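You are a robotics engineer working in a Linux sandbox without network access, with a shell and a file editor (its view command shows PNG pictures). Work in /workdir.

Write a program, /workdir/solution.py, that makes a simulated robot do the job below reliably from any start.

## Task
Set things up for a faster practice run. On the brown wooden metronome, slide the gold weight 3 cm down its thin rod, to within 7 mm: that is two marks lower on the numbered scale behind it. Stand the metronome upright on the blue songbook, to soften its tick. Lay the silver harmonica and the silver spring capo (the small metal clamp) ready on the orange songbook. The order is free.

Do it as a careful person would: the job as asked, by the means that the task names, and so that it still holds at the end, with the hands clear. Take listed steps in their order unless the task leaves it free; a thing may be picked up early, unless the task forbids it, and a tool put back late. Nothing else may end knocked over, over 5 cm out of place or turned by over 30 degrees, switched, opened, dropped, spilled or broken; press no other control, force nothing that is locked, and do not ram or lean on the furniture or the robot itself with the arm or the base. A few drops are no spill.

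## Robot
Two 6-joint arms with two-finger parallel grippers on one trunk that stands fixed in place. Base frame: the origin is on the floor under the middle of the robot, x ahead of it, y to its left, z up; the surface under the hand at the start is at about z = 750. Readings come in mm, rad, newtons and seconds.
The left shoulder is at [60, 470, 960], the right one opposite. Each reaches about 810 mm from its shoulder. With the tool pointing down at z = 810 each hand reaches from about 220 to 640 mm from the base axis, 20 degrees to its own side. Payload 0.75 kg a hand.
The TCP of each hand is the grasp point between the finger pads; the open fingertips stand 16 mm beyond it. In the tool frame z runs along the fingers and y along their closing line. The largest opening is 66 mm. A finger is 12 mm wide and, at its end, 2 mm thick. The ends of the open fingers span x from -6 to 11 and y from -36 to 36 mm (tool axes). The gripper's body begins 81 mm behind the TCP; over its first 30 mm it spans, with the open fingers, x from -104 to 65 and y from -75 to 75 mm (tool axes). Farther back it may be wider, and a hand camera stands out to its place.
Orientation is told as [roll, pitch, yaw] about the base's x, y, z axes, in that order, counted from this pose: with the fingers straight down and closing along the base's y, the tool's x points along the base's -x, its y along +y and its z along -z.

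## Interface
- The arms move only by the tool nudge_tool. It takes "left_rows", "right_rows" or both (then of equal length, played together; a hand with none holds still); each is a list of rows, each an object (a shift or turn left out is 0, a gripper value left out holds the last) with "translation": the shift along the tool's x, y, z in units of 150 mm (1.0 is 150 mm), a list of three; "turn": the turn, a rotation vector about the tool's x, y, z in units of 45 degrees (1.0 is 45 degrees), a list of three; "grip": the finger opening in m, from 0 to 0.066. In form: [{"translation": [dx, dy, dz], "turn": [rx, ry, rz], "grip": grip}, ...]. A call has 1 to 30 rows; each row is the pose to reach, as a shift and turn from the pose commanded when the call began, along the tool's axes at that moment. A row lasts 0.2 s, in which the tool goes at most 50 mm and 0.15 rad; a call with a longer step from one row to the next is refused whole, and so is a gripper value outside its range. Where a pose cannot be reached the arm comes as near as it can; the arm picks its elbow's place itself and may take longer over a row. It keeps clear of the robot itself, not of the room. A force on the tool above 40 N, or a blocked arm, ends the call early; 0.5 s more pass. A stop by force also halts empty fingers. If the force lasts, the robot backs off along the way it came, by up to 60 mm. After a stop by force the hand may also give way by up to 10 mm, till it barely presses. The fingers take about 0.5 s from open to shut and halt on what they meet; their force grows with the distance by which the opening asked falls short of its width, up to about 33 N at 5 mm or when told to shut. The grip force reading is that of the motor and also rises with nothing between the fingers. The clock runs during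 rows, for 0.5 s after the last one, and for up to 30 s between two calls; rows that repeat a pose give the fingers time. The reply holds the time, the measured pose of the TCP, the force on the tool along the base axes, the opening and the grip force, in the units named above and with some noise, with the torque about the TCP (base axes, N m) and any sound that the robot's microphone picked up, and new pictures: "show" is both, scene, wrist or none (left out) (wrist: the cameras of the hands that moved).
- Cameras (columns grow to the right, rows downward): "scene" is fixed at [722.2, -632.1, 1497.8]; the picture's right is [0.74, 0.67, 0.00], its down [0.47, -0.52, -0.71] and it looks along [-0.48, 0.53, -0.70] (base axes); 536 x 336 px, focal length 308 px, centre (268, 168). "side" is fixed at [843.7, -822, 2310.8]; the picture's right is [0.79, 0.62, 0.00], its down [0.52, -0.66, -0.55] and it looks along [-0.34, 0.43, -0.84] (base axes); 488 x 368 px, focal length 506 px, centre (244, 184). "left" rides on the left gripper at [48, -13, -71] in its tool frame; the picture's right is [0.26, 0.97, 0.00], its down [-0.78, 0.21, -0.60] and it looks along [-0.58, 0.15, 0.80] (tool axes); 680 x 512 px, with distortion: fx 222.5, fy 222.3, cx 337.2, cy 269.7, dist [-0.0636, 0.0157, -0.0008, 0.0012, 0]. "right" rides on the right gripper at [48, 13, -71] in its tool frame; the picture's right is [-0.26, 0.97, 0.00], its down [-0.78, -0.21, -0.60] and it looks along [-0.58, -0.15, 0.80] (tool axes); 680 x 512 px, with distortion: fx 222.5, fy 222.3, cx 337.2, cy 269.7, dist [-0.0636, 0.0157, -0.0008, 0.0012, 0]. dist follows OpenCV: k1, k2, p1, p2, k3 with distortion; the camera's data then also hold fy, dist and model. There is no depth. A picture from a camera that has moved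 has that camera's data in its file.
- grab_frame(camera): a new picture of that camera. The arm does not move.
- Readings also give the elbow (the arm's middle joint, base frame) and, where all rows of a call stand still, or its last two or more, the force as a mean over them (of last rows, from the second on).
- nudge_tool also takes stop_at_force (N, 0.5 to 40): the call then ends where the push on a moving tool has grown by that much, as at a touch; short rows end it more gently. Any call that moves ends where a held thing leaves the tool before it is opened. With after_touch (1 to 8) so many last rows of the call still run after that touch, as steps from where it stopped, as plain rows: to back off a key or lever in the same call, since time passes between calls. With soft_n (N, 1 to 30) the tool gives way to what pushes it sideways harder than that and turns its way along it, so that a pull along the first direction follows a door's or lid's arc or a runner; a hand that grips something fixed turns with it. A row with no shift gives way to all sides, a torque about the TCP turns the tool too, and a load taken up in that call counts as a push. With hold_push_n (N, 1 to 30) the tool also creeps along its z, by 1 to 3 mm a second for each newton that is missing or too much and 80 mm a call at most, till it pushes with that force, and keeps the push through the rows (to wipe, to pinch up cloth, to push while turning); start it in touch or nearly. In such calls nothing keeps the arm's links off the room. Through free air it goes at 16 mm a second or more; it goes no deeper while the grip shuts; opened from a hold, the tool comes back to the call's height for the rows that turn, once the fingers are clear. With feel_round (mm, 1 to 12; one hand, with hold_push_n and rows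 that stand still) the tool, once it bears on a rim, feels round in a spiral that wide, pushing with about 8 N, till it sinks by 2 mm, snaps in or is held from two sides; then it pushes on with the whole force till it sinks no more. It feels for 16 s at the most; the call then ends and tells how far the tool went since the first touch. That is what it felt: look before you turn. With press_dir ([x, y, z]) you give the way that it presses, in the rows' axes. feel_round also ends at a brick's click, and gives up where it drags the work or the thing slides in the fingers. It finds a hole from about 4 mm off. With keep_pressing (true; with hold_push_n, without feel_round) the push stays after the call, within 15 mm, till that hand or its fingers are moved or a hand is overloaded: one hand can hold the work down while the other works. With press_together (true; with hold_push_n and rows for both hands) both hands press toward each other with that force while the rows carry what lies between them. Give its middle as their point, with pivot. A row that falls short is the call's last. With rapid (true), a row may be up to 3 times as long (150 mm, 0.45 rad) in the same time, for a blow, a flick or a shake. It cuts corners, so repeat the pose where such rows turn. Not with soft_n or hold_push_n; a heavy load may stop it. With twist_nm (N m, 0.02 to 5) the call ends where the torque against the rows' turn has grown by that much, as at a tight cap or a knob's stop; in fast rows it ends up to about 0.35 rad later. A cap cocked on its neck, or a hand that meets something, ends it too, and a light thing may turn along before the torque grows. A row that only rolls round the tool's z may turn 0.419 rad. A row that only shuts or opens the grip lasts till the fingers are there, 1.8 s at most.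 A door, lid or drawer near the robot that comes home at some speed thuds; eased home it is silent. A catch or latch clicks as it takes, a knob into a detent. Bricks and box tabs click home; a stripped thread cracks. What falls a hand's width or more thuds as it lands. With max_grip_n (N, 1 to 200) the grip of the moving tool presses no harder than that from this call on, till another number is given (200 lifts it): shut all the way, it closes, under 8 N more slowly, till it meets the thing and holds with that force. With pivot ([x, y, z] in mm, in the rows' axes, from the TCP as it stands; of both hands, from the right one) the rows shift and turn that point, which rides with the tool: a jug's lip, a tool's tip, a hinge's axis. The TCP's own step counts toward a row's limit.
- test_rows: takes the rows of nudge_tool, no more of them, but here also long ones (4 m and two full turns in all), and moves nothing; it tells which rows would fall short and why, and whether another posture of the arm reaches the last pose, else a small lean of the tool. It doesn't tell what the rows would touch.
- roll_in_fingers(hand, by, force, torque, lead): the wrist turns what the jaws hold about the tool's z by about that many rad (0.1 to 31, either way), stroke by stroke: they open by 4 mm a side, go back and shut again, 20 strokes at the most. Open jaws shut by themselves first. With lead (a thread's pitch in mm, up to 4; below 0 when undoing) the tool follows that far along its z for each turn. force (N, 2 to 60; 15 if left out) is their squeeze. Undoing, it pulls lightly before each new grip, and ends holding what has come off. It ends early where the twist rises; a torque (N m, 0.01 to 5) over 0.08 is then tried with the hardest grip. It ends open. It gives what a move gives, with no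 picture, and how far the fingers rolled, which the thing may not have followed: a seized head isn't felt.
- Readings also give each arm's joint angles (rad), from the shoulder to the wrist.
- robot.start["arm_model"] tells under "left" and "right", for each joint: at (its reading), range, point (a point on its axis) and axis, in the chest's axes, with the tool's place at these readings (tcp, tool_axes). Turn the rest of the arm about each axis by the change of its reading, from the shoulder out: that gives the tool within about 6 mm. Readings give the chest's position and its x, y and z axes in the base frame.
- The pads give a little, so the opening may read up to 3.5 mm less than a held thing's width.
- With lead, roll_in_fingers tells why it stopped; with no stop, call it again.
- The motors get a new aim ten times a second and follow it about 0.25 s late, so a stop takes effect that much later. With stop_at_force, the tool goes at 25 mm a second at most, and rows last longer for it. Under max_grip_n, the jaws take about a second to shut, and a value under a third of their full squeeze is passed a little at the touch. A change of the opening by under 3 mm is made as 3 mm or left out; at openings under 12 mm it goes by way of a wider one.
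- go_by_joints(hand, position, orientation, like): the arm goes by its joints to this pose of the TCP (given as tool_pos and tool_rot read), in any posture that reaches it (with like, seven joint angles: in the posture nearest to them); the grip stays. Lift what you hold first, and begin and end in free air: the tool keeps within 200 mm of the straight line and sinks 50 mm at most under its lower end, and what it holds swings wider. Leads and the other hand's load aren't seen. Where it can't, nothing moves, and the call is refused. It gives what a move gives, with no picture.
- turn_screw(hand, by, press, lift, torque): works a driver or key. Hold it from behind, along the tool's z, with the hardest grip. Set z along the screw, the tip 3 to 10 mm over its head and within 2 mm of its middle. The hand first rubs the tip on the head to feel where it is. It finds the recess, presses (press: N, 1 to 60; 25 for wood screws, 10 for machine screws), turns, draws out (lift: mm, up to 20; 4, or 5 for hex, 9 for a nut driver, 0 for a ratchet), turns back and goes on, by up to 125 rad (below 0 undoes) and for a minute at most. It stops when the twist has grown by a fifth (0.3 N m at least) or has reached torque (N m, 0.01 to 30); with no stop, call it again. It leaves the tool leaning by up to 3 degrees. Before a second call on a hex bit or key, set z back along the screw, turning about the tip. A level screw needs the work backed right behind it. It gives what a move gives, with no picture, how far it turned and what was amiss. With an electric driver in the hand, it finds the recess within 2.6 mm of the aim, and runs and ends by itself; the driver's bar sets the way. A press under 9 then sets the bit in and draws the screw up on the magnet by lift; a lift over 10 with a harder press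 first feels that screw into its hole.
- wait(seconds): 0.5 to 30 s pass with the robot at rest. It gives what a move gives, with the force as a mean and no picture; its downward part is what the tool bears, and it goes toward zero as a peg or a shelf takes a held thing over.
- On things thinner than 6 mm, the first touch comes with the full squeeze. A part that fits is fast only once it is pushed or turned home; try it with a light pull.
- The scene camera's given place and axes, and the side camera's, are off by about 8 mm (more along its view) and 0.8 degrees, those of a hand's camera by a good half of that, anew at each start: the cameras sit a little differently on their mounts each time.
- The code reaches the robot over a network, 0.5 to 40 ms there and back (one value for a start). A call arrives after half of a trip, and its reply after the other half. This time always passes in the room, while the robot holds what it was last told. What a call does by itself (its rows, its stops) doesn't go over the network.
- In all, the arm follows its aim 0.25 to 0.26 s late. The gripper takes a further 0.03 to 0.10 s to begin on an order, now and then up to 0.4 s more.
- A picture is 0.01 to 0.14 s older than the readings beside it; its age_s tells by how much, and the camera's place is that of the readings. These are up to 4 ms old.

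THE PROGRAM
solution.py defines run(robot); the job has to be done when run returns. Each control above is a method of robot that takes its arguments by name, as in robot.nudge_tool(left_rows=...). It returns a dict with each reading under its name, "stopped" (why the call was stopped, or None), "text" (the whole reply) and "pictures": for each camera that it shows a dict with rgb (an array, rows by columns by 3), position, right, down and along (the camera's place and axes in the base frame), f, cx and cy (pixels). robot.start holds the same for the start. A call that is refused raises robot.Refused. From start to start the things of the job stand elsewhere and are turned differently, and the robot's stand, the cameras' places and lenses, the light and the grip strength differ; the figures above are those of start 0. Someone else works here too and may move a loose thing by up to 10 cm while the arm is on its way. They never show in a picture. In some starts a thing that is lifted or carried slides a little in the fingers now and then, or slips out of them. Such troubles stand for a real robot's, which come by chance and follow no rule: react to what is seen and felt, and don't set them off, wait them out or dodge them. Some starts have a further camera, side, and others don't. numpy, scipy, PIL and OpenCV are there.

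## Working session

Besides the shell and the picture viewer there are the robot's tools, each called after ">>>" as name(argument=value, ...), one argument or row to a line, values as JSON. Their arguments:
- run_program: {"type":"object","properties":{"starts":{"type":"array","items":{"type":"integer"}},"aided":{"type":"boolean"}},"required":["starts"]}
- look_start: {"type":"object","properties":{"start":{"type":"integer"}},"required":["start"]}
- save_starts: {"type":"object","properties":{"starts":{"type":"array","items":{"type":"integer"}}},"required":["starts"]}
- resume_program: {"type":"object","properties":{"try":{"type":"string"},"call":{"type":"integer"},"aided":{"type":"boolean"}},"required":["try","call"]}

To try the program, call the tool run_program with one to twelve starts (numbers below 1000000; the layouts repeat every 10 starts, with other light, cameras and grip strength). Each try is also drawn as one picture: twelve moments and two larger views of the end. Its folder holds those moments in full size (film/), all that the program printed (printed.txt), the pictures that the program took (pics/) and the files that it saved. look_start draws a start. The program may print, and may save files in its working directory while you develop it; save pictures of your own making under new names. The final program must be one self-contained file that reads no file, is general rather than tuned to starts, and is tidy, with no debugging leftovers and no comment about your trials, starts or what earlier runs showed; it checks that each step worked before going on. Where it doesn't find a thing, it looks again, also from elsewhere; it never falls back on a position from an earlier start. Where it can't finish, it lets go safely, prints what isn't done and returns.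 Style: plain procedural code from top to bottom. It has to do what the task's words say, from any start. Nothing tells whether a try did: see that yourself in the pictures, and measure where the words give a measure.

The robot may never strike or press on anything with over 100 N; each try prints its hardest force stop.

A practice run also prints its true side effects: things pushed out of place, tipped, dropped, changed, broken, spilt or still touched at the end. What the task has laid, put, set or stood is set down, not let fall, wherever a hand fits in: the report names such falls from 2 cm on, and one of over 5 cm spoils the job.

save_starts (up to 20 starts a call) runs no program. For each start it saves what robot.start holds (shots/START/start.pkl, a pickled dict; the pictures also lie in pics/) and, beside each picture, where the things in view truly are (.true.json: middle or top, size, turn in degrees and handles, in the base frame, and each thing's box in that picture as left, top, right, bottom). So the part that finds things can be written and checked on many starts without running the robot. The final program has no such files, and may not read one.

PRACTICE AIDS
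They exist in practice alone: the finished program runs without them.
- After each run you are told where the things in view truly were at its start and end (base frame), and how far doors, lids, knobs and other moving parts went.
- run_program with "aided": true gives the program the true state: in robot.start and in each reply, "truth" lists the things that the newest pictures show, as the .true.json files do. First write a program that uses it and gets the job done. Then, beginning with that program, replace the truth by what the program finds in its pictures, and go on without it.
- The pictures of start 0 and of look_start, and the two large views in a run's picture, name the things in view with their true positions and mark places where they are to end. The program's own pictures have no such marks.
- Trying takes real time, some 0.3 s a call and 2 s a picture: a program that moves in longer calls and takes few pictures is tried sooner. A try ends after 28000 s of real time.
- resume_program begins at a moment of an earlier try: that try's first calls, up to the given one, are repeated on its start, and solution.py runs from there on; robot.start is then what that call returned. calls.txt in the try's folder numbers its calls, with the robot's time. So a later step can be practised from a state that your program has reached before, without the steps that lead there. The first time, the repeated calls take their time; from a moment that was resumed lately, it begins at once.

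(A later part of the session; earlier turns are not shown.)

```bash
cd /workdir/dev; ls; cat mk.sh; wc -l p*.py; cat p1_arm.py
```

```text
P.pkl
ba.py
base.py
cal1.pkl
cal1.py
cal2.py
cal3.py
cals.pkl
cals1.pkl
cals2.pkl
cams.py
final.py
fing.py
fitm.py
fr1.py
hooks.py
kin.py
l.txt
lg.py
mk.sh
mont.py
off.py
old
p1_arm.py
p2_shapes.py
p3_see.py
p4_job.py
r.txt
rec.py
summ.py
t1.py
t10.py
t11.py
t12.py
t13.py
t2.py
t3.py
t4.py
t5.py
t6.py
t7.py
t8.py
t9.py
vis0.py
x1.py
cd /workdir/dev
cat p1_arm.py p2_shapes.py p3_see.py p4_job.py > final.py
if [ "$1" = final ]; then cp final.py ../solution.py; else cat final.py rec.py hooks.py > ../solution.py; fi
python3 -m pyflakes final.py 2>/dev/null; python3 -c "import ast;ast.parse(open('/workdir/solution.py').read())"
  191 p1_arm.py
  123 p2_shapes.py
  285 p3_see.py
  302 p4_job.py
  901 total
import cv2
import numpy as np
from scipy.spatial.transform import Rotation

# Lengths are in mm, angles in rad; positions are in the base frame unless said otherwise.
SIDE = {"left": 1, "right": -1}
UP = np.array([0.0, 0.0, 1.0])
FINGERS_DOWN = np.diag([-1.0, 1.0, -1.0])
TABLE_Z = 750.0
TRAVEL_Z = 1030.0
OPEN = 66.0
FINGERTIP = np.array([3.5, 0.0, 16.0])

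UPPER_ARM, ELBOW_SET, FOREARM, WRIST_TO_TCP = 300.0, 60.0, 300.0, 200.0
JOINT_LOW = np.array([-2.9, -1.6, 0.55, -2.9, 0.3, -2.95])
JOINT_HIGH = np.array([2.9, 1.15, 2.9, 2.9, 2.12, 2.95])
# How far a joint's command runs ahead of the joint while it turns backward or forward.
LEAD_BACK = np.array([-3.0, -29.0, -17.0, -3.0, -3.0, -4.0]) / 1000
LEAD_FORWARD = np.array([3.0, -3.0, 0.0, 3.0, 4.0, 5.0]) / 1000


# ---------------------------------------------------------------- geometry

def turn(vector):
    return cv2.Rodrigues(np.asarray(vector, float))[0]


def turn_vector(matrix):
    return Rotation.from_matrix(matrix).as_rotvec()


def about_z(angle):
    c, s = np.cos(angle), np.sin(angle)
    return np.array([[c, -s, 0], [s, c, 0], [0, 0, 1.0]])


def about_y(angle):
    c, s = np.cos(angle), np.sin(angle)
    return np.array([[c, 0, s], [0, 1.0, 0], [-s, 0, c]])


def wrap(angle, period=2 * np.pi):
    return (angle + period / 2) % period - period / 2


def tool_axes(heading, lean=0.0):
    """Fingers down, leaning toward the heading; the camera sits behind them."""
    return about_z(heading) @ about_y(-lean) @ FINGERS_DOWN


def to_base(pose, points):
    """Points of a thing whose pose is (x, y, z of its foot, yaw), in the base frame."""
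    return np.asarray(points, float) @ about_z(pose[3]).T + pose[:3]


def to_own(pose, points):
    return (np.asarray(points, float) - pose[:3]) @ about_z(pose[3])


# ---------------------------------------------------------------- arms

def shoulder(hand):
    return np.array([60.0, 470.0 * SIDE[hand], 960.0])


def forward(hand, q):
    """The TCP's position and axes at the six joint angles q."""
    s = -SIDE[hand]
    waist = about_z(s * q[0])
    forearm = waist @ about_y(q[1] + q[2])
    axes = forearm @ about_z(s * q[3]) @ about_y(q[4]) @ about_z(s * q[5])
    elbow = shoulder(hand) + waist @ about_y(q[1]) @ [ELBOW_SET, 0, UPPER_ARM]
    return elbow + FOREARM * forearm[:, 2] + WRIST_TO_TCP * axes[:, 2], axes


def inverse(hand, position, axes):
    """Joint angles for a pose of the TCP, with the elbow up and the wrist bent down."""
    s = -SIDE[hand]
    wrist = position - WRIST_TO_TCP * axes[:, 2] - shoulder(hand)
    upper, kink = np.hypot(ELBOW_SET, UPPER_ARM), np.arctan2(ELBOW_SET, UPPER_ARM)
    bend = np.arccos(np.clip((wrist @ wrist - upper**2 - FOREARM**2) / (2 * upper * FOREARM), -1, 1))
    waist = np.arctan2(wrist[1], wrist[0])
    lift = (np.arctan2(np.hypot(wrist[0], wrist[1]), wrist[2])
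            - np.arctan2(FOREARM * np.sin(bend), upper + FOREARM * np.cos(bend)))
    m = (about_z(waist) @ about_y(lift + bend)).T @ axes
    return np.array([s * waist, lift - kink, bend + kink, s * np.arctan2(m[1, 2], m[0, 2]),
                     np.arccos(np.clip(m[2, 2], -1, 1)), s * np.arctan2(m[2, 1], -m[2, 0])])


def new_arm(robot, hand):
    """All that is known of one arm: its last readings, its calibration, and the things that it has seen."""
    return {"robot": robot, "hand": hand, "reply": robot.start, "lead": (LEAD_BACK + LEAD_FORWARD) / 2,
            "cal": np.zeros(12), "table": TABLE_Z, "things": {}, "held": []}


def read_pose(arm):
    axes = Rotation.from_euler("xyz", arm["reply"][arm["hand"] + "_tool_rot"]).as_matrix() @ FINGERS_DOWN
    return np.array(arm["reply"][arm["hand"] + "_tool_pos"], float), axes


def read_joints(arm):
    return inverse(arm["hand"], *read_pose(arm))


def opening(arm):
    return arm["reply"][arm["hand"] + "_grip_width"]


def tool_pose(arm):
    """Where the TCP truly is: the readings, corrected by the calibration."""
    return forward(arm["hand"], read_joints(arm) + arm["cal"][:6])


def joints_for(arm, position, axes):
    return inverse(arm["hand"], position, axes) - arm["cal"][:6]


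def margin(path):
    """How far the joints stay from their limits along a path; below 0 it cannot be followed."""
    path = np.atleast_2d(path)
    if len(path) > 1 and np.abs(np.diff(path, axis=0)).max() > 1.0:
        return -1.0
    return min((path - JOINT_LOW).min(), (JOINT_HIGH - path).min())


def straight_path(arm, start, goal, step=25.0, spin=None):
    """Joint angles along a straight line between two poses."""
    (p0, r0), (p1, r1) = start, goal
    spin = turn_vector(r1 @ r0.T) if spin is None else spin
    count = int(np.ceil(max(np.linalg.norm(p1 - p0) / step, np.linalg.norm(spin) / (0.004 * step), 1)))
    return np.array([joints_for(arm, p0 + u * (p1 - p0), turn(u * spin) @ r0)
                     for u in np.arange(1, count + 1) / count])


def nudge(arm, rows, **options):
    arm["reply"] = arm["robot"].nudge_tool(**{arm["hand"] + "_rows": rows}, **options)
    return not arm["reply"]["stopped"]


def play(arm, path, grip=None, rest=0, **options):
    """Follow a path of joint angles, leading each joint by its friction. False if it was stopped."""
    for first in range(0, len(path), 20):
        lead, last = arm["lead"], read_joints(arm)
        origin, axes = forward(arm["hand"], last + lead)
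        rows = []
        for q in path[first:first + 20]:
            lead = lead + np.clip(np.clip(lead + 3 * (q - last), LEAD_BACK, LEAD_FORWARD) - lead, -0.014, 0.014)
            last = q
            p, r = forward(arm["hand"], q + lead)
            rows.append({"translation": (axes.T @ (p - origin) / 150).tolist(),
                         "turn": (turn_vector(axes.T @ r) / (np.pi / 4)).tolist()})
        if first + 20 >= len(path):
            rows += [dict(rows[-1]) for _ in range(rest)]
        if grip is not None:
            rows[0]["grip"] = grip / 1000
        finished = nudge(arm, rows, **options)
        arm["lead"] = np.clip(lead + last - read_joints(arm), LEAD_BACK, LEAD_FORWARD)
        if not finished:
            return False
    return True


def glide(arm, position, axes=None, step=25.0, within=None, **options):
    """Move in a straight line; with `within`, correct until the TCP is that near. False if it fails."""
    axes = tool_pose(arm)[1] if axes is None else axes
    for _ in range(4):
        path = straight_path(arm, tool_pose(arm), (position, axes), step)
        if margin(path[-1]) < -0.05 or margin(path) < -0.3 or not play(arm, path, **options):
            return False
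        if within is None or np.linalg.norm(tool_pose(arm)[0] - position) < within:
            break
    return True


def swing(arm, position, axes, **options):
    """Move through free air with the joints turning evenly and the TCP not dipping on its way."""
    hand, start, goal = arm["hand"], read_joints(arm), joints_for(arm, position, axes)
    if margin(goal) < -0.05:
        return False
    poses = [forward(hand, q) for q in np.linspace(start, goal, 21)]
    pace = max(max(np.linalg.norm(p1 - p0) / 35, np.linalg.norm(turn_vector(r1 @ r0.T)) / 0.11)
               for (p0, r0), (p1, r1) in zip(poses, poses[1:]))
    poses = [forward(hand, q) for q in np.linspace(start, goal, int(20 * pace) + 2)]
    lowest = min(poses[0][0][2], poses[-1][0][2])
    return play(arm, [inverse(hand, np.r_[p[:2], max(p[2], lowest)], r) for p, r in poses[1:]], **options)


def set_grip(arm, width, **options):
    """Open or shut the fingers in place and return the opening that they reach."""
    nudge(arm, [{"grip": width / 1000}, {}, {}], **options)
    return opening(arm)
```

```bash
cd /workdir/dev; cat p2_shapes.py p3_see.py
```

```text
# ---------------------------------------------------------------- shapes

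FOOT = [(0, 1), (1, 2), (2, 3), (3, 0)]
TOP = [(4, 5), (5, 6), (6, 7), (7, 4)]
POSTS = [(0, 4), (1, 5), (2, 6), (3, 7)]
BOOKS = ("blue book", "orange book")
BOOK_HALF, BOOK_HEIGHT = np.array([75.2, 105.2]), 11.7


def block(low, high):
    """Corners of a block between two level rectangles, each (z, x from, x to, y from, y to)."""
    return np.array([[x, y, z] for z, x0, x1, y0, y1 in (low, high)
                     for x, y in ((x0, y0), (x1, y0), (x1, y1), (x0, y1))], float)


def planes(corners):
    faces = np.array([(0, 3, 2), (4, 5, 6), (0, 1, 5), (1, 2, 6), (2, 3, 7), (3, 0, 4)])
    a, b, c = corners[faces.T]
    normals = np.cross(b - a, c - a)
    normals /= np.linalg.norm(normals, axis=1, keepdims=True)
    return normals, (normals * a).sum(1)


def edges(corners, pairs):
    return [(corners[a], corners[b]) for a, b in pairs]


def rim(half_x, half_y, z):
    return edges(block(*[(z, -half_x, half_x, -half_y, half_y)] * 2), FOOT)


def dots(lines, pitch):
    """Evenly spaced points along lines, and the lines' directions there."""
    points, tangents = [], []
    for a, b in np.array(lines, float):
        length = np.linalg.norm(b - a)
        count = max(int(length / pitch), 1)
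        points += [a + (b - a) * k / (count + 1) for k in range(1, count + 1)]
        tangents += [(b - a) / length] * count
    return np.array(points), np.array(tangents)


def hidden(solids, points, eye):
    """Which points have one of the solids between themselves and the eye."""
    covered = np.zeros(len(points), bool)
    for normals, offsets in solids:
        height, slope = points @ normals.T - offsets + 0.2, (eye - points) @ normals.T + 1e-9
        crossing = -height / slope
        covered |= np.where(slope < 0, crossing, 0).max(1) < np.where(slope > 0, crossing, 1).min(1)
    return covered


def make_shape(blocks, lines, pitch, coloured=None, plain=None):
    """Blocks that hide what is behind them, lines that show as edges, lines with and without the thing's colour."""
    shape = {"blocks": blocks, "solids": [planes(corners) for corners in blocks]}
    shape["points"], shape["tangents"] = dots(lines, pitch)
    if coloured:
        shape["coloured"], shape["plain"] = dots(coloured, 4 * pitch)[0], dots(plain, 4 * pitch)[0]
    return shape


def book_shape():
    body = block((0, -75.2, 75.2, -105.2, 105.2), (BOOK_HEIGHT, -75.2, 75.2, -105.2, 105.2))
    return make_shape([body], edges(body, TOP + FOOT), 7, rim(62, 92, 12), rim(90, 120, 12))


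def metronome_shape():
    """Its front, with the scale and the rod, faces its own -y."""
    plinth = block((0, -58, 58, -55.8, 55.8), (6.1, -58, 58, -55.8, 55.8))
    chest = block((6.1, -54.5, 54.5, -52.6, 52.6), (63.7, -43.6, 43.6, -45, 40.1))
    tower = block((63.7, -43.6, 43.6, -20.9, 40.1), (205, -16.2, 16.2, -20.9, 8.7))
    cap = block((205, -18.4, 18.4, -22.4, 10.4), (221.2, -1.5, 1.5, -7.5, -4.5))
    scale = np.array([[-13.5, -21.4, 68.6], [13.5, -21.4, 68.6], [13.5, -21.4, 199.3], [-13.5, -21.4, 199.3]])
    ledge = [(chest[4], chest[5]), (chest[4], tower[0]), (chest[5], tower[1]), (tower[0], tower[1])]
    lines = (edges(plinth, TOP + FOOT) + edges(chest, POSTS) + ledge + edges(tower, POSTS)
             + edges(cap, FOOT + POSTS) + edges(scale, FOOT))
    wood = [line for s in (-1, 1) for line in (
        [(s * 55, -38, 10), (s * 20, -10, 190)], [(s * 55, 38, 10), (s * 20, 2, 190)],
        [(s * 40, 53, 10), (s * 8, 13, 190)], [(s * 30, -54, 0), (s * 30, -46, 64)])]
    pale = [[(x, -22, 80), (x, -22, 200)] for x in (-7, -4, 4, 7)]
    return make_shape([plinth, chest, tower, cap], lines, 5, wood, pale + rim(74, 72, 0))


def harmonica_shape():
    body = block((2, -49.5, 49.5, -13.2, 13.2), (18, -49.5, 49.5, -13.2, 13.2))
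    middle = [[(-55, y, 20), (55, y, 20)] for y in (-6, 6)]
    return make_shape([body], edges(body, TOP + FOOT), 3, middle, rim(60, 25, 10))


def capo_shape():
    """Round bars on a pivot at its origin; the two jaws point along its own -x."""
    bars = np.array([[-62, 11.2, -10, 11.2], [-10, 11.2, -2, 4], [1.9, -5.7, 9.9, -49.3], [6, 0.4, 17, 2.4],
                     [22, -1, 43.1, -37.9], [-51.7, -5, -30.4, -9], [-30.4, -9, -5, -2]])
    bars = np.insert(bars.reshape(-1, 2, 2), 2, 5.0, axis=2)
    along = (bars[:, 1] - bars[:, 0])[:, None]
    across = np.cross(UP, along / np.linalg.norm(along, axis=2, keepdims=True))
    lines = [*(bars + 3.9 * across), *(bars - 3.9 * across)]
    lines += [(bars[k, end] - 3.9 * across[k, 0], bars[k, end] + 3.9 * across[k, 0])
              for k, end in ((0, 0), (2, 1), (4, 1))]
    beside = [*(bars + 11 * across)[[0, 2, 4]], *(bars - 11 * across)[[0, 2, 4]]]
    return make_shape([], lines, 2, [*bars[:5]], beside)


def finger_shape(width):
    """The tips of both fingers in the tool frame."""
    blocks = [block((-34, -19.3, 18.6, *sorted((s * (width / 2 + 5), s * (width / 2 + 23.9)))),
                    (16, -1.4, 8.5, *sorted((s * (width / 2 - 0.1), s * (width / 2 + 1.8))))) for s in (-1, 1)]
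    return make_shape(blocks, edges(blocks[0], [(1, 5), (3, 7), (6, 7)]) + edges(blocks[1], [(2, 6), (0, 4), (4, 5)]), 2)


def finger_blocks(width, spare):
    """Both fingers in full, grown by `spare`."""
    sections = (((-42, -22, 21, 28), (16, -1.5, 8.5, 2)), ((-66, -22, 31, 30), (-42, -22, 26, 28)),
                ((-95, -16, 22, 30), (-66, -16, 22, 30)))
    return [block(*[(z + spare * (z > 0), x0 - spare, x1 + spare,
                     *sorted((s * (width / 2 - spare), s * (width / 2 + thick + spare))))
                    for z, x0, x1, thick in section]) for section in sections for s in (-1, 1)]


SHAPES = {"blue book": book_shape(), "orange book": book_shape(), "metronome": metronome_shape(),
          "harmonica": harmonica_shape(), "capo": capo_shape()}


# ---------------------------------------------------------------- pictures

# Spread of a calibration: six joint offsets, the camera's turn and shift on its mount, the table's height.
CAL_SPREAD = np.array([0.02, 0.008, 0.008, 0.05, 0.025, 0.02, 0.006, 0.006, 0.003, 4.0, 3.5, 5.5, 1.0])
# Spread of one picture's turn and shift from where the calibration puts it.
VIEW_SPREAD = np.array([0.0015, 0.0015, 0.0015, 0.35, 0.35, 0.35])


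def make_view(arm):
    """The hand camera's picture in the last reply, with the readings that place it."""
    picture = arm["reply"]["pictures"][arm["hand"]]
    view = {"joints": read_joints(arm), "opening": opening(arm), "slack": np.zeros(6),
            "image": cv2.GaussianBlur(np.asarray(picture["rgb"], np.float32), (0, 0), 0.8),
            "focus": np.array([picture["f"], picture.get("fy", picture["f"])]),
            "centre": np.array([picture["cx"], picture["cy"]]),
            "lens": np.array(picture.get("dist", np.zeros(5)), float)}
    place_camera(arm, view)
    mask_fingers(arm, view)
    return view


def mount(hand, cal):
    """The camera's place and axes in the tool frame."""
    axes = about_z(np.radians(-14.85 * SIDE[hand])) @ about_y(np.radians(-36.65)) @ about_z(np.pi / 2)
    return np.array([48, -13 * SIDE[hand], -71]) + cal[9:], turn(cal[6:9]) @ axes


def camera_pose(hand, view, cal):
    position, axes = forward(hand, view["joints"] + cal[:6])
    eye, camera = mount(hand, cal)
    return position + axes @ eye + view["slack"][3:], turn(view["slack"][:3]) @ axes @ camera


def place_camera(arm, view):
    view["eye"], view["axes"] = camera_pose(arm["hand"], view, arm["cal"])


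def project(view, points):
    local = (points - view["eye"]) @ view["axes"]
    depth = np.maximum(local[..., 2], 1.0)
    x, y = local[..., 0] / depth, local[..., 1] / depth
    k1, k2, p1, p2 = view["lens"][:4]
    r = x * x + y * y
    gain = 1 + r * (k1 + r * k2)
    return np.stack([x * gain + 2 * p1 * x * y + p2 * (r + 2 * x * x),
                     y * gain + p1 * (r + 2 * y * y) + 2 * p2 * x * y], -1) * view["focus"] + view["centre"]


def sample(image, pixels):
    """Values of an image at pixel positions; 0 outside of it."""
    grid = np.clip(pixels, -9, 9999).reshape(len(pixels), -1, 2).astype(np.float32)
    return cv2.remap(image, grid, None, cv2.INTER_LINEAR).reshape(pixels.shape[:-1] + image.shape[2:])


def mask_fingers(arm, view):
    """Note in the view which pixels show the room rather than the fingers or what they hold."""
    rows, columns = view["image"].shape[:2]
    grid = np.mgrid[1.5:rows:4, 1.5:columns:4][::-1].transpose(1, 2, 0)
    matrix = np.array([[view["focus"][0], 0, view["centre"][0]], [0, view["focus"][1], view["centre"][1]], [0, 0, 1]])
    flat = cv2.undistortPoints(grid.reshape(-1, 1, 2), matrix, view["lens"])[:, 0]
    eye, axes = mount(arm["hand"], arm["cal"])
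    ends = eye + 500 * np.c_[flat, np.ones(len(flat))] @ axes.T
    fingers = finger_blocks(view["opening"], 1.0 if arm["cal"].any() else 4.0)
    free = ~hidden([planes(corners) for corners in fingers + arm["held"]], ends, eye)
    free = cv2.erode(free.reshape(grid.shape[:2]).astype(np.float32), np.ones((3, 3)), borderValue=0)
    view["free"] = cv2.resize(free, (columns, rows))


def in_sight(view, points, things):
    """Which points the view shows, given the fingers and the things as {name: pose}."""
    shown = sample(view["free"], project(view, points)) > 0.5
    for name, pose in things.items():
        shown &= ~hidden(SHAPES[name]["solids"], to_own(pose, points), to_own(pose, view["eye"]))
    return shown


def trace(view, points, tangents):
    """Pixels of points on lines, and the lines' normals there."""
    pixels = project(view, points)
    along = project(view, points + 0.2 * tangents) - pixels
    return pixels, along[..., ::-1] * [-1, 1] / (np.linalg.norm(along, axis=-1, keepdims=True) + 1e-9)


def outline(view, name, things):
    """The visible points on a thing's lines: in its own frame, as pixels, and the lines' normals there."""
    shape, pose = SHAPES[name], things[name]
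    points = to_base(pose, shape["points"])
    shown = in_sight(view, points, things)
    return shape["points"][shown], *trace(view, points[shown], shape["tangents"][shown] @ about_z(pose[3]).T)


def match_edges(view, pixels, normals, reach):
    """For each pixel, the likeliest edge within reach along its normal, and a weight for it."""
    steps = np.arange(-reach - 1, reach + 1.01, 0.5)
    along = normals[:, ::-1] * [1, -1]
    grid = (pixels[:, None, None] + steps[:, None, None] * normals[:, None, None]
            + np.arange(-2, 3)[:, None] * along[:, None, None])
    profile = sample(view["image"], grid).mean(2)
    slope = np.linalg.norm(profile[:, 2:] - profile[:, :-2], axis=2)
    before, here, after = slope[:, :-2], slope[:, 1:-1], slope[:, 2:]
    steps = steps[2:-2]
    merit = ((here >= after) & (here > before)) * here / (here + 8) * np.exp(-0.5 * (steps / reach) ** 2)
    best = np.arange(len(pixels)), merit.argmax(1)
    before, here, after = before[best], here[best], after[best]
    shift = steps[best[1]] + 0.25 * np.clip((before - after) / np.minimum(before - 2 * here + after, -1e-6), -1, 1)
    return pixels + shift[:, None] * normals, (merit[best] > 0) * here**2 / (here**2 + 25)


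def camera_levers(arm, view):
    """How the camera turns and shifts with each value of its arm's calibration."""
    levers = []
    for change in np.eye(12) * 1e-4:
        eye, axes = camera_pose(arm["hand"], view, arm["cal"] + change)
        spin = axes @ view["axes"].T
        levers.append(np.r_[spin[2, 1], spin[0, 2], spin[1, 0], eye - view["eye"]] * 1e4)
    return np.array(levers).T


def misfit(view, points, normals, found, weight, reach):
    """How far points lie from their edges, robust weights, and how that changes with a point and the camera."""
    pixels = project(view, points)
    error = ((found - pixels) * normals).sum(1)
    by_point = np.stack([((project(view, points + e) - pixels) * normals).sum(1) * 100 for e in np.eye(3) / 100], 1)
    return (error, weight / (1 + (error / (0.3 * reach)) ** 2) ** 2, by_point,
            np.c_[np.cross(by_point, points - view["eye"]), -by_point])


def finger_equations(arm, view, reach):
    """What the fingers' edges in a view tell about the camera's mount."""
    shape = finger_shape(view["opening"])
    eye, axes = mount(arm["hand"], arm["cal"])
    view = dict(view, eye=eye, axes=axes)
    shown = ~hidden(shape["solids"], shape["points"], eye)
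    pixels, normals = trace(view, shape["points"][shown], shape["tangents"][shown])
    error, weight, _, by_camera = misfit(view, shape["points"][shown], normals,
                                         *match_edges(view, pixels, normals, reach), reach)
    return np.arange(6, 12), by_camera, error, weight / 2


def fit(arm, views, names, reaches, slack=1.0, calibrate=False):
    """Lay the named things' lines on the edges in the views, by moving the things and, a little, the cameras.

    With `calibrate` the arm's calibration and the table's height are fitted along with them.
    """
    things = arm["things"]
    first_view = 13 + 3 * len(names)
    spread = np.r_[CAL_SPREAD * (1 if calibrate else 1e-4), np.tile([30.0, 30.0, 0.3], len(names)),
                   np.tile(VIEW_SPREAD * slack, len(views))]
    for reach in reaches:
        matches = []
        for v, view in enumerate(views):
            place_camera(arm, view)
            for n, name in enumerate(names):
                own, pixels, normals = outline(view, name, things)
                if len(own) > 5:
                    matches.append((v, n, own, normals, *match_edges(view, pixels, normals, reach)))
        for _ in range(3):
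            levers = [camera_levers(arm, view) if calibrate else np.zeros((6, 12)) for view in views]
            equations = [finger_equations(arm, view, 2 * reach) for view in views if calibrate and reach < 5]
            for v, n, own, *match in matches:
                pose = things[names[n]]
                points = to_base(pose, own)
                error, weight, by_point, by_camera = misfit(views[v], points, *match, reach)
                by_yaw = np.cross(points - pose[:3], by_point)[:, 2]
                columns = np.r_[np.arange(13), 13 + 3 * n + np.arange(3), first_view + 6 * v + np.arange(6)]
                rows = np.c_[by_camera @ levers[v], by_point[:, 2], by_point[:, :2], by_yaw, by_camera]
                equations.append((columns, rows, error, weight))
            drift = np.r_[np.r_[arm["cal"], arm["table"] - TABLE_Z] * calibrate, np.zeros(3 * len(names)),
                          np.concatenate([view["slack"] for view in views])]
            normal, pull = np.diag(spread**-2), -drift / spread**2
            for columns, rows, error, weight in equations:
                normal[np.ix_(columns, columns)] += rows.T @ (rows * weight[:, None])
                pull[columns] += rows.T @ (weight * error)
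            step = np.linalg.solve(normal, pull)
            if calibrate:
                arm["cal"], arm["table"] = arm["cal"] + step[:12], arm["table"] + step[12]
                for name in things:
                    things[name] = things[name] + [0, 0, step[12], 0]
            for name, (dx, dy, dyaw) in zip(names, step[13:first_view].reshape(-1, 3)):
                things[name] = things[name] + [dx, dy, 0, dyaw]
            for view, change in zip(views, step[first_view:].reshape(-1, 6)):
                view["slack"] = view["slack"] + change
                place_camera(arm, view)


# ---------------------------------------------------------------- finding things

def ramp(value, zero, one):
    return np.clip((value - zero) / (one - zero), 0, 1)


def colour_map(view, name):
    """For each pixel, from 0 to 1, how well it has the thing's colour."""
    red, green, blue = np.log(view["image"] + 5).transpose(2, 0, 1)
    light = (red + green + blue) / 3
    light = light - np.percentile(light[view["free"] > 0.5], 40)
    warm, yellow = red - green, green - blue
    if name == "blue book":
        return ramp(light, 0.2, 0.6) * ramp(warm, 0, -0.2) * ramp(yellow, 0, -0.1)
    if name == "orange book":
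        return ramp(light, 0.3, 0.7) * ramp(warm, 0, 0.1) * ramp(yellow, 0.05, 0.3)
    if name == "metronome":
        return ramp(warm - 0.3 * yellow, 0.03, 0.15) * ramp(light, 1.1, 0.7)
    return ramp(light + 3 * warm, -0.3, 0.4) * ramp(abs(yellow), 0.3, 0.15) * ramp(warm, 0.2, 0.08)


def feature_map(view, name, blur):
    """For each pixel: the doubled direction of the edges near it, its colour from -1 to 1, and whether it is free."""
    gx, gy = (cv2.Sobel(view["image"], -1, *order) / 8 for order in ((1, 0), (0, 1)))
    power = (gx * gx + gy * gy).sum(2) + 25
    layers = np.stack([(gx * gx - gy * gy).sum(2) / power, 2 * (gx * gy).sum(2) / power,
                       2 * colour_map(view, name) - 1], 2) * view["free"][..., None]
    layers = cv2.GaussianBlur(layers, (0, 0), blur)
    layers[..., :2] *= np.hypot(1, 0.5 * blur)
    return np.dstack([layers, view["free"]]).astype(np.float32)


def rate(view, features, name, poses, count):
    """For each pose of a thing, how well its edges and its colour agree with the view, and how much of it shows."""
    shape = SHAPES[name]
    thin = max(len(shape["points"]) // count, 1)
    parts = shape["points"][::thin], shape["coloured"], shape["plain"]
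    own, ends = np.concatenate(parts), np.cumsum([len(part) for part in parts])[:2]
    yaws = Rotation.from_euler("z", poses[:, 3:]).as_matrix()
    middle = own.mean(0)
    eyes = np.einsum("ni,nij->nj", view["eye"] - poses[:, :3], yaws) - middle
    ways, way = np.unique(np.round(3 * eyes / np.linalg.norm(eyes, axis=1, keepdims=True)), axis=0, return_inverse=True)
    facing = np.array([~hidden(shape["solids"], own, middle + 100 * w) for w in ways])[way.ravel()]
    points = own @ yaws.transpose(0, 2, 1) + poses[:, None, :3]
    pixels, normals = trace(view, points[:, :ends[0]], shape["tangents"][::thin] @ yaws.transpose(0, 2, 1))
    values = sample(features, np.concatenate([pixels, project(view, points[:, ends[0]:])], 1))
    on_edge, coloured, plain = np.split(values, ends, 1)
    nx, ny = normals[..., 0], normals[..., 1]
    terms = on_edge[..., 0] * (nx * nx - ny * ny) + on_edge[..., 1] * 2 * nx * ny, coloured[..., 2], -plain[..., 2]
    facing = np.split(facing, ends, 1)
    edge, inside, outside, shown = [(term * seen).sum(1) / (seen.sum(1) + 1e-9)
                                    for term, seen in zip((*terms, on_edge[..., 3]), (*facing, facing[0]))]
    return edge, (inside + outside) / 2, shown


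def settle(arm, name, poses):
    """Put a thing's poses at the height of what lies under them: a book or the table."""
    poses[:, 2] = arm["table"]
    for book in BOOKS:
        if book in arm["things"] and name not in BOOKS:
            on_book = (abs(to_own(arm["things"][book], poses[:, :3])[:, :2]) < BOOK_HALF).all(1)
            poses[on_book, 2] = arm["table"] + BOOK_HEIGHT
    return poses


def search(arm, view, name, centre, span):
    """The pose within `span` of the centre at which a thing agrees best with the view."""
    step = np.linalg.norm(view["eye"] - centre[:3]) / 28
    yaw_step = step / np.linalg.norm(SHAPES[name]["points"][:, :2], axis=1).max()
    period = 2 * np.pi if name in ("metronome", "capo") else np.pi
    poses = np.mgrid[-span:span:step, -span:span:step, 0:1, 0:period:yaw_step].reshape(4, -1).T + [*centre[:3], 0]
    around = np.mgrid[-1:2, -1:2, 0:1, -1:2].reshape(4, -1).T * [step, step, 0, yaw_step]
    for blur, count, keep, spacing in ((4, 50, 400, 1 / 3), (2, 100, 40, 1 / 6), (1, 200, 1, 0)):
        features, score = feature_map(view, name, blur), []
        for part in np.array_split(settle(arm, name, poses), len(poses) // 3000 + 1):
            edge, colour, _ = rate(view, features, name, part, count)
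            score.append(np.minimum(edge, 1) + 0.7 * colour)
        poses = (poses[np.argsort(-np.concatenate(score))[:keep], None] + spacing * around).reshape(-1, 4)
    return poses[0]


def agreement(view, name, pose):
    """How well the visible part of a thing at this pose agrees with a view in edges and colour; how much shows."""
    edge, colour, shown = np.ravel(rate(view, feature_map(view, name, 1), name, pose[None], 500))
    return edge / max(shown, 0.2), colour / max(shown, 0.2), shown


def look(arm):
    nudge(arm, [{}], show="wrist")
    return make_view(arm)


def aim(arm, target, heading, lean, height, ahead=0.1):
    """A pose at this height from which the camera sees the target just past the fingertips."""
    axes = tool_axes(heading, lean)
    sight = axes @ [-ahead, 0, 1]
    position = target - axes @ mount(arm["hand"], arm["cal"])[0]
    return position + sight * (height - position[2]) / sight[2], axes
```

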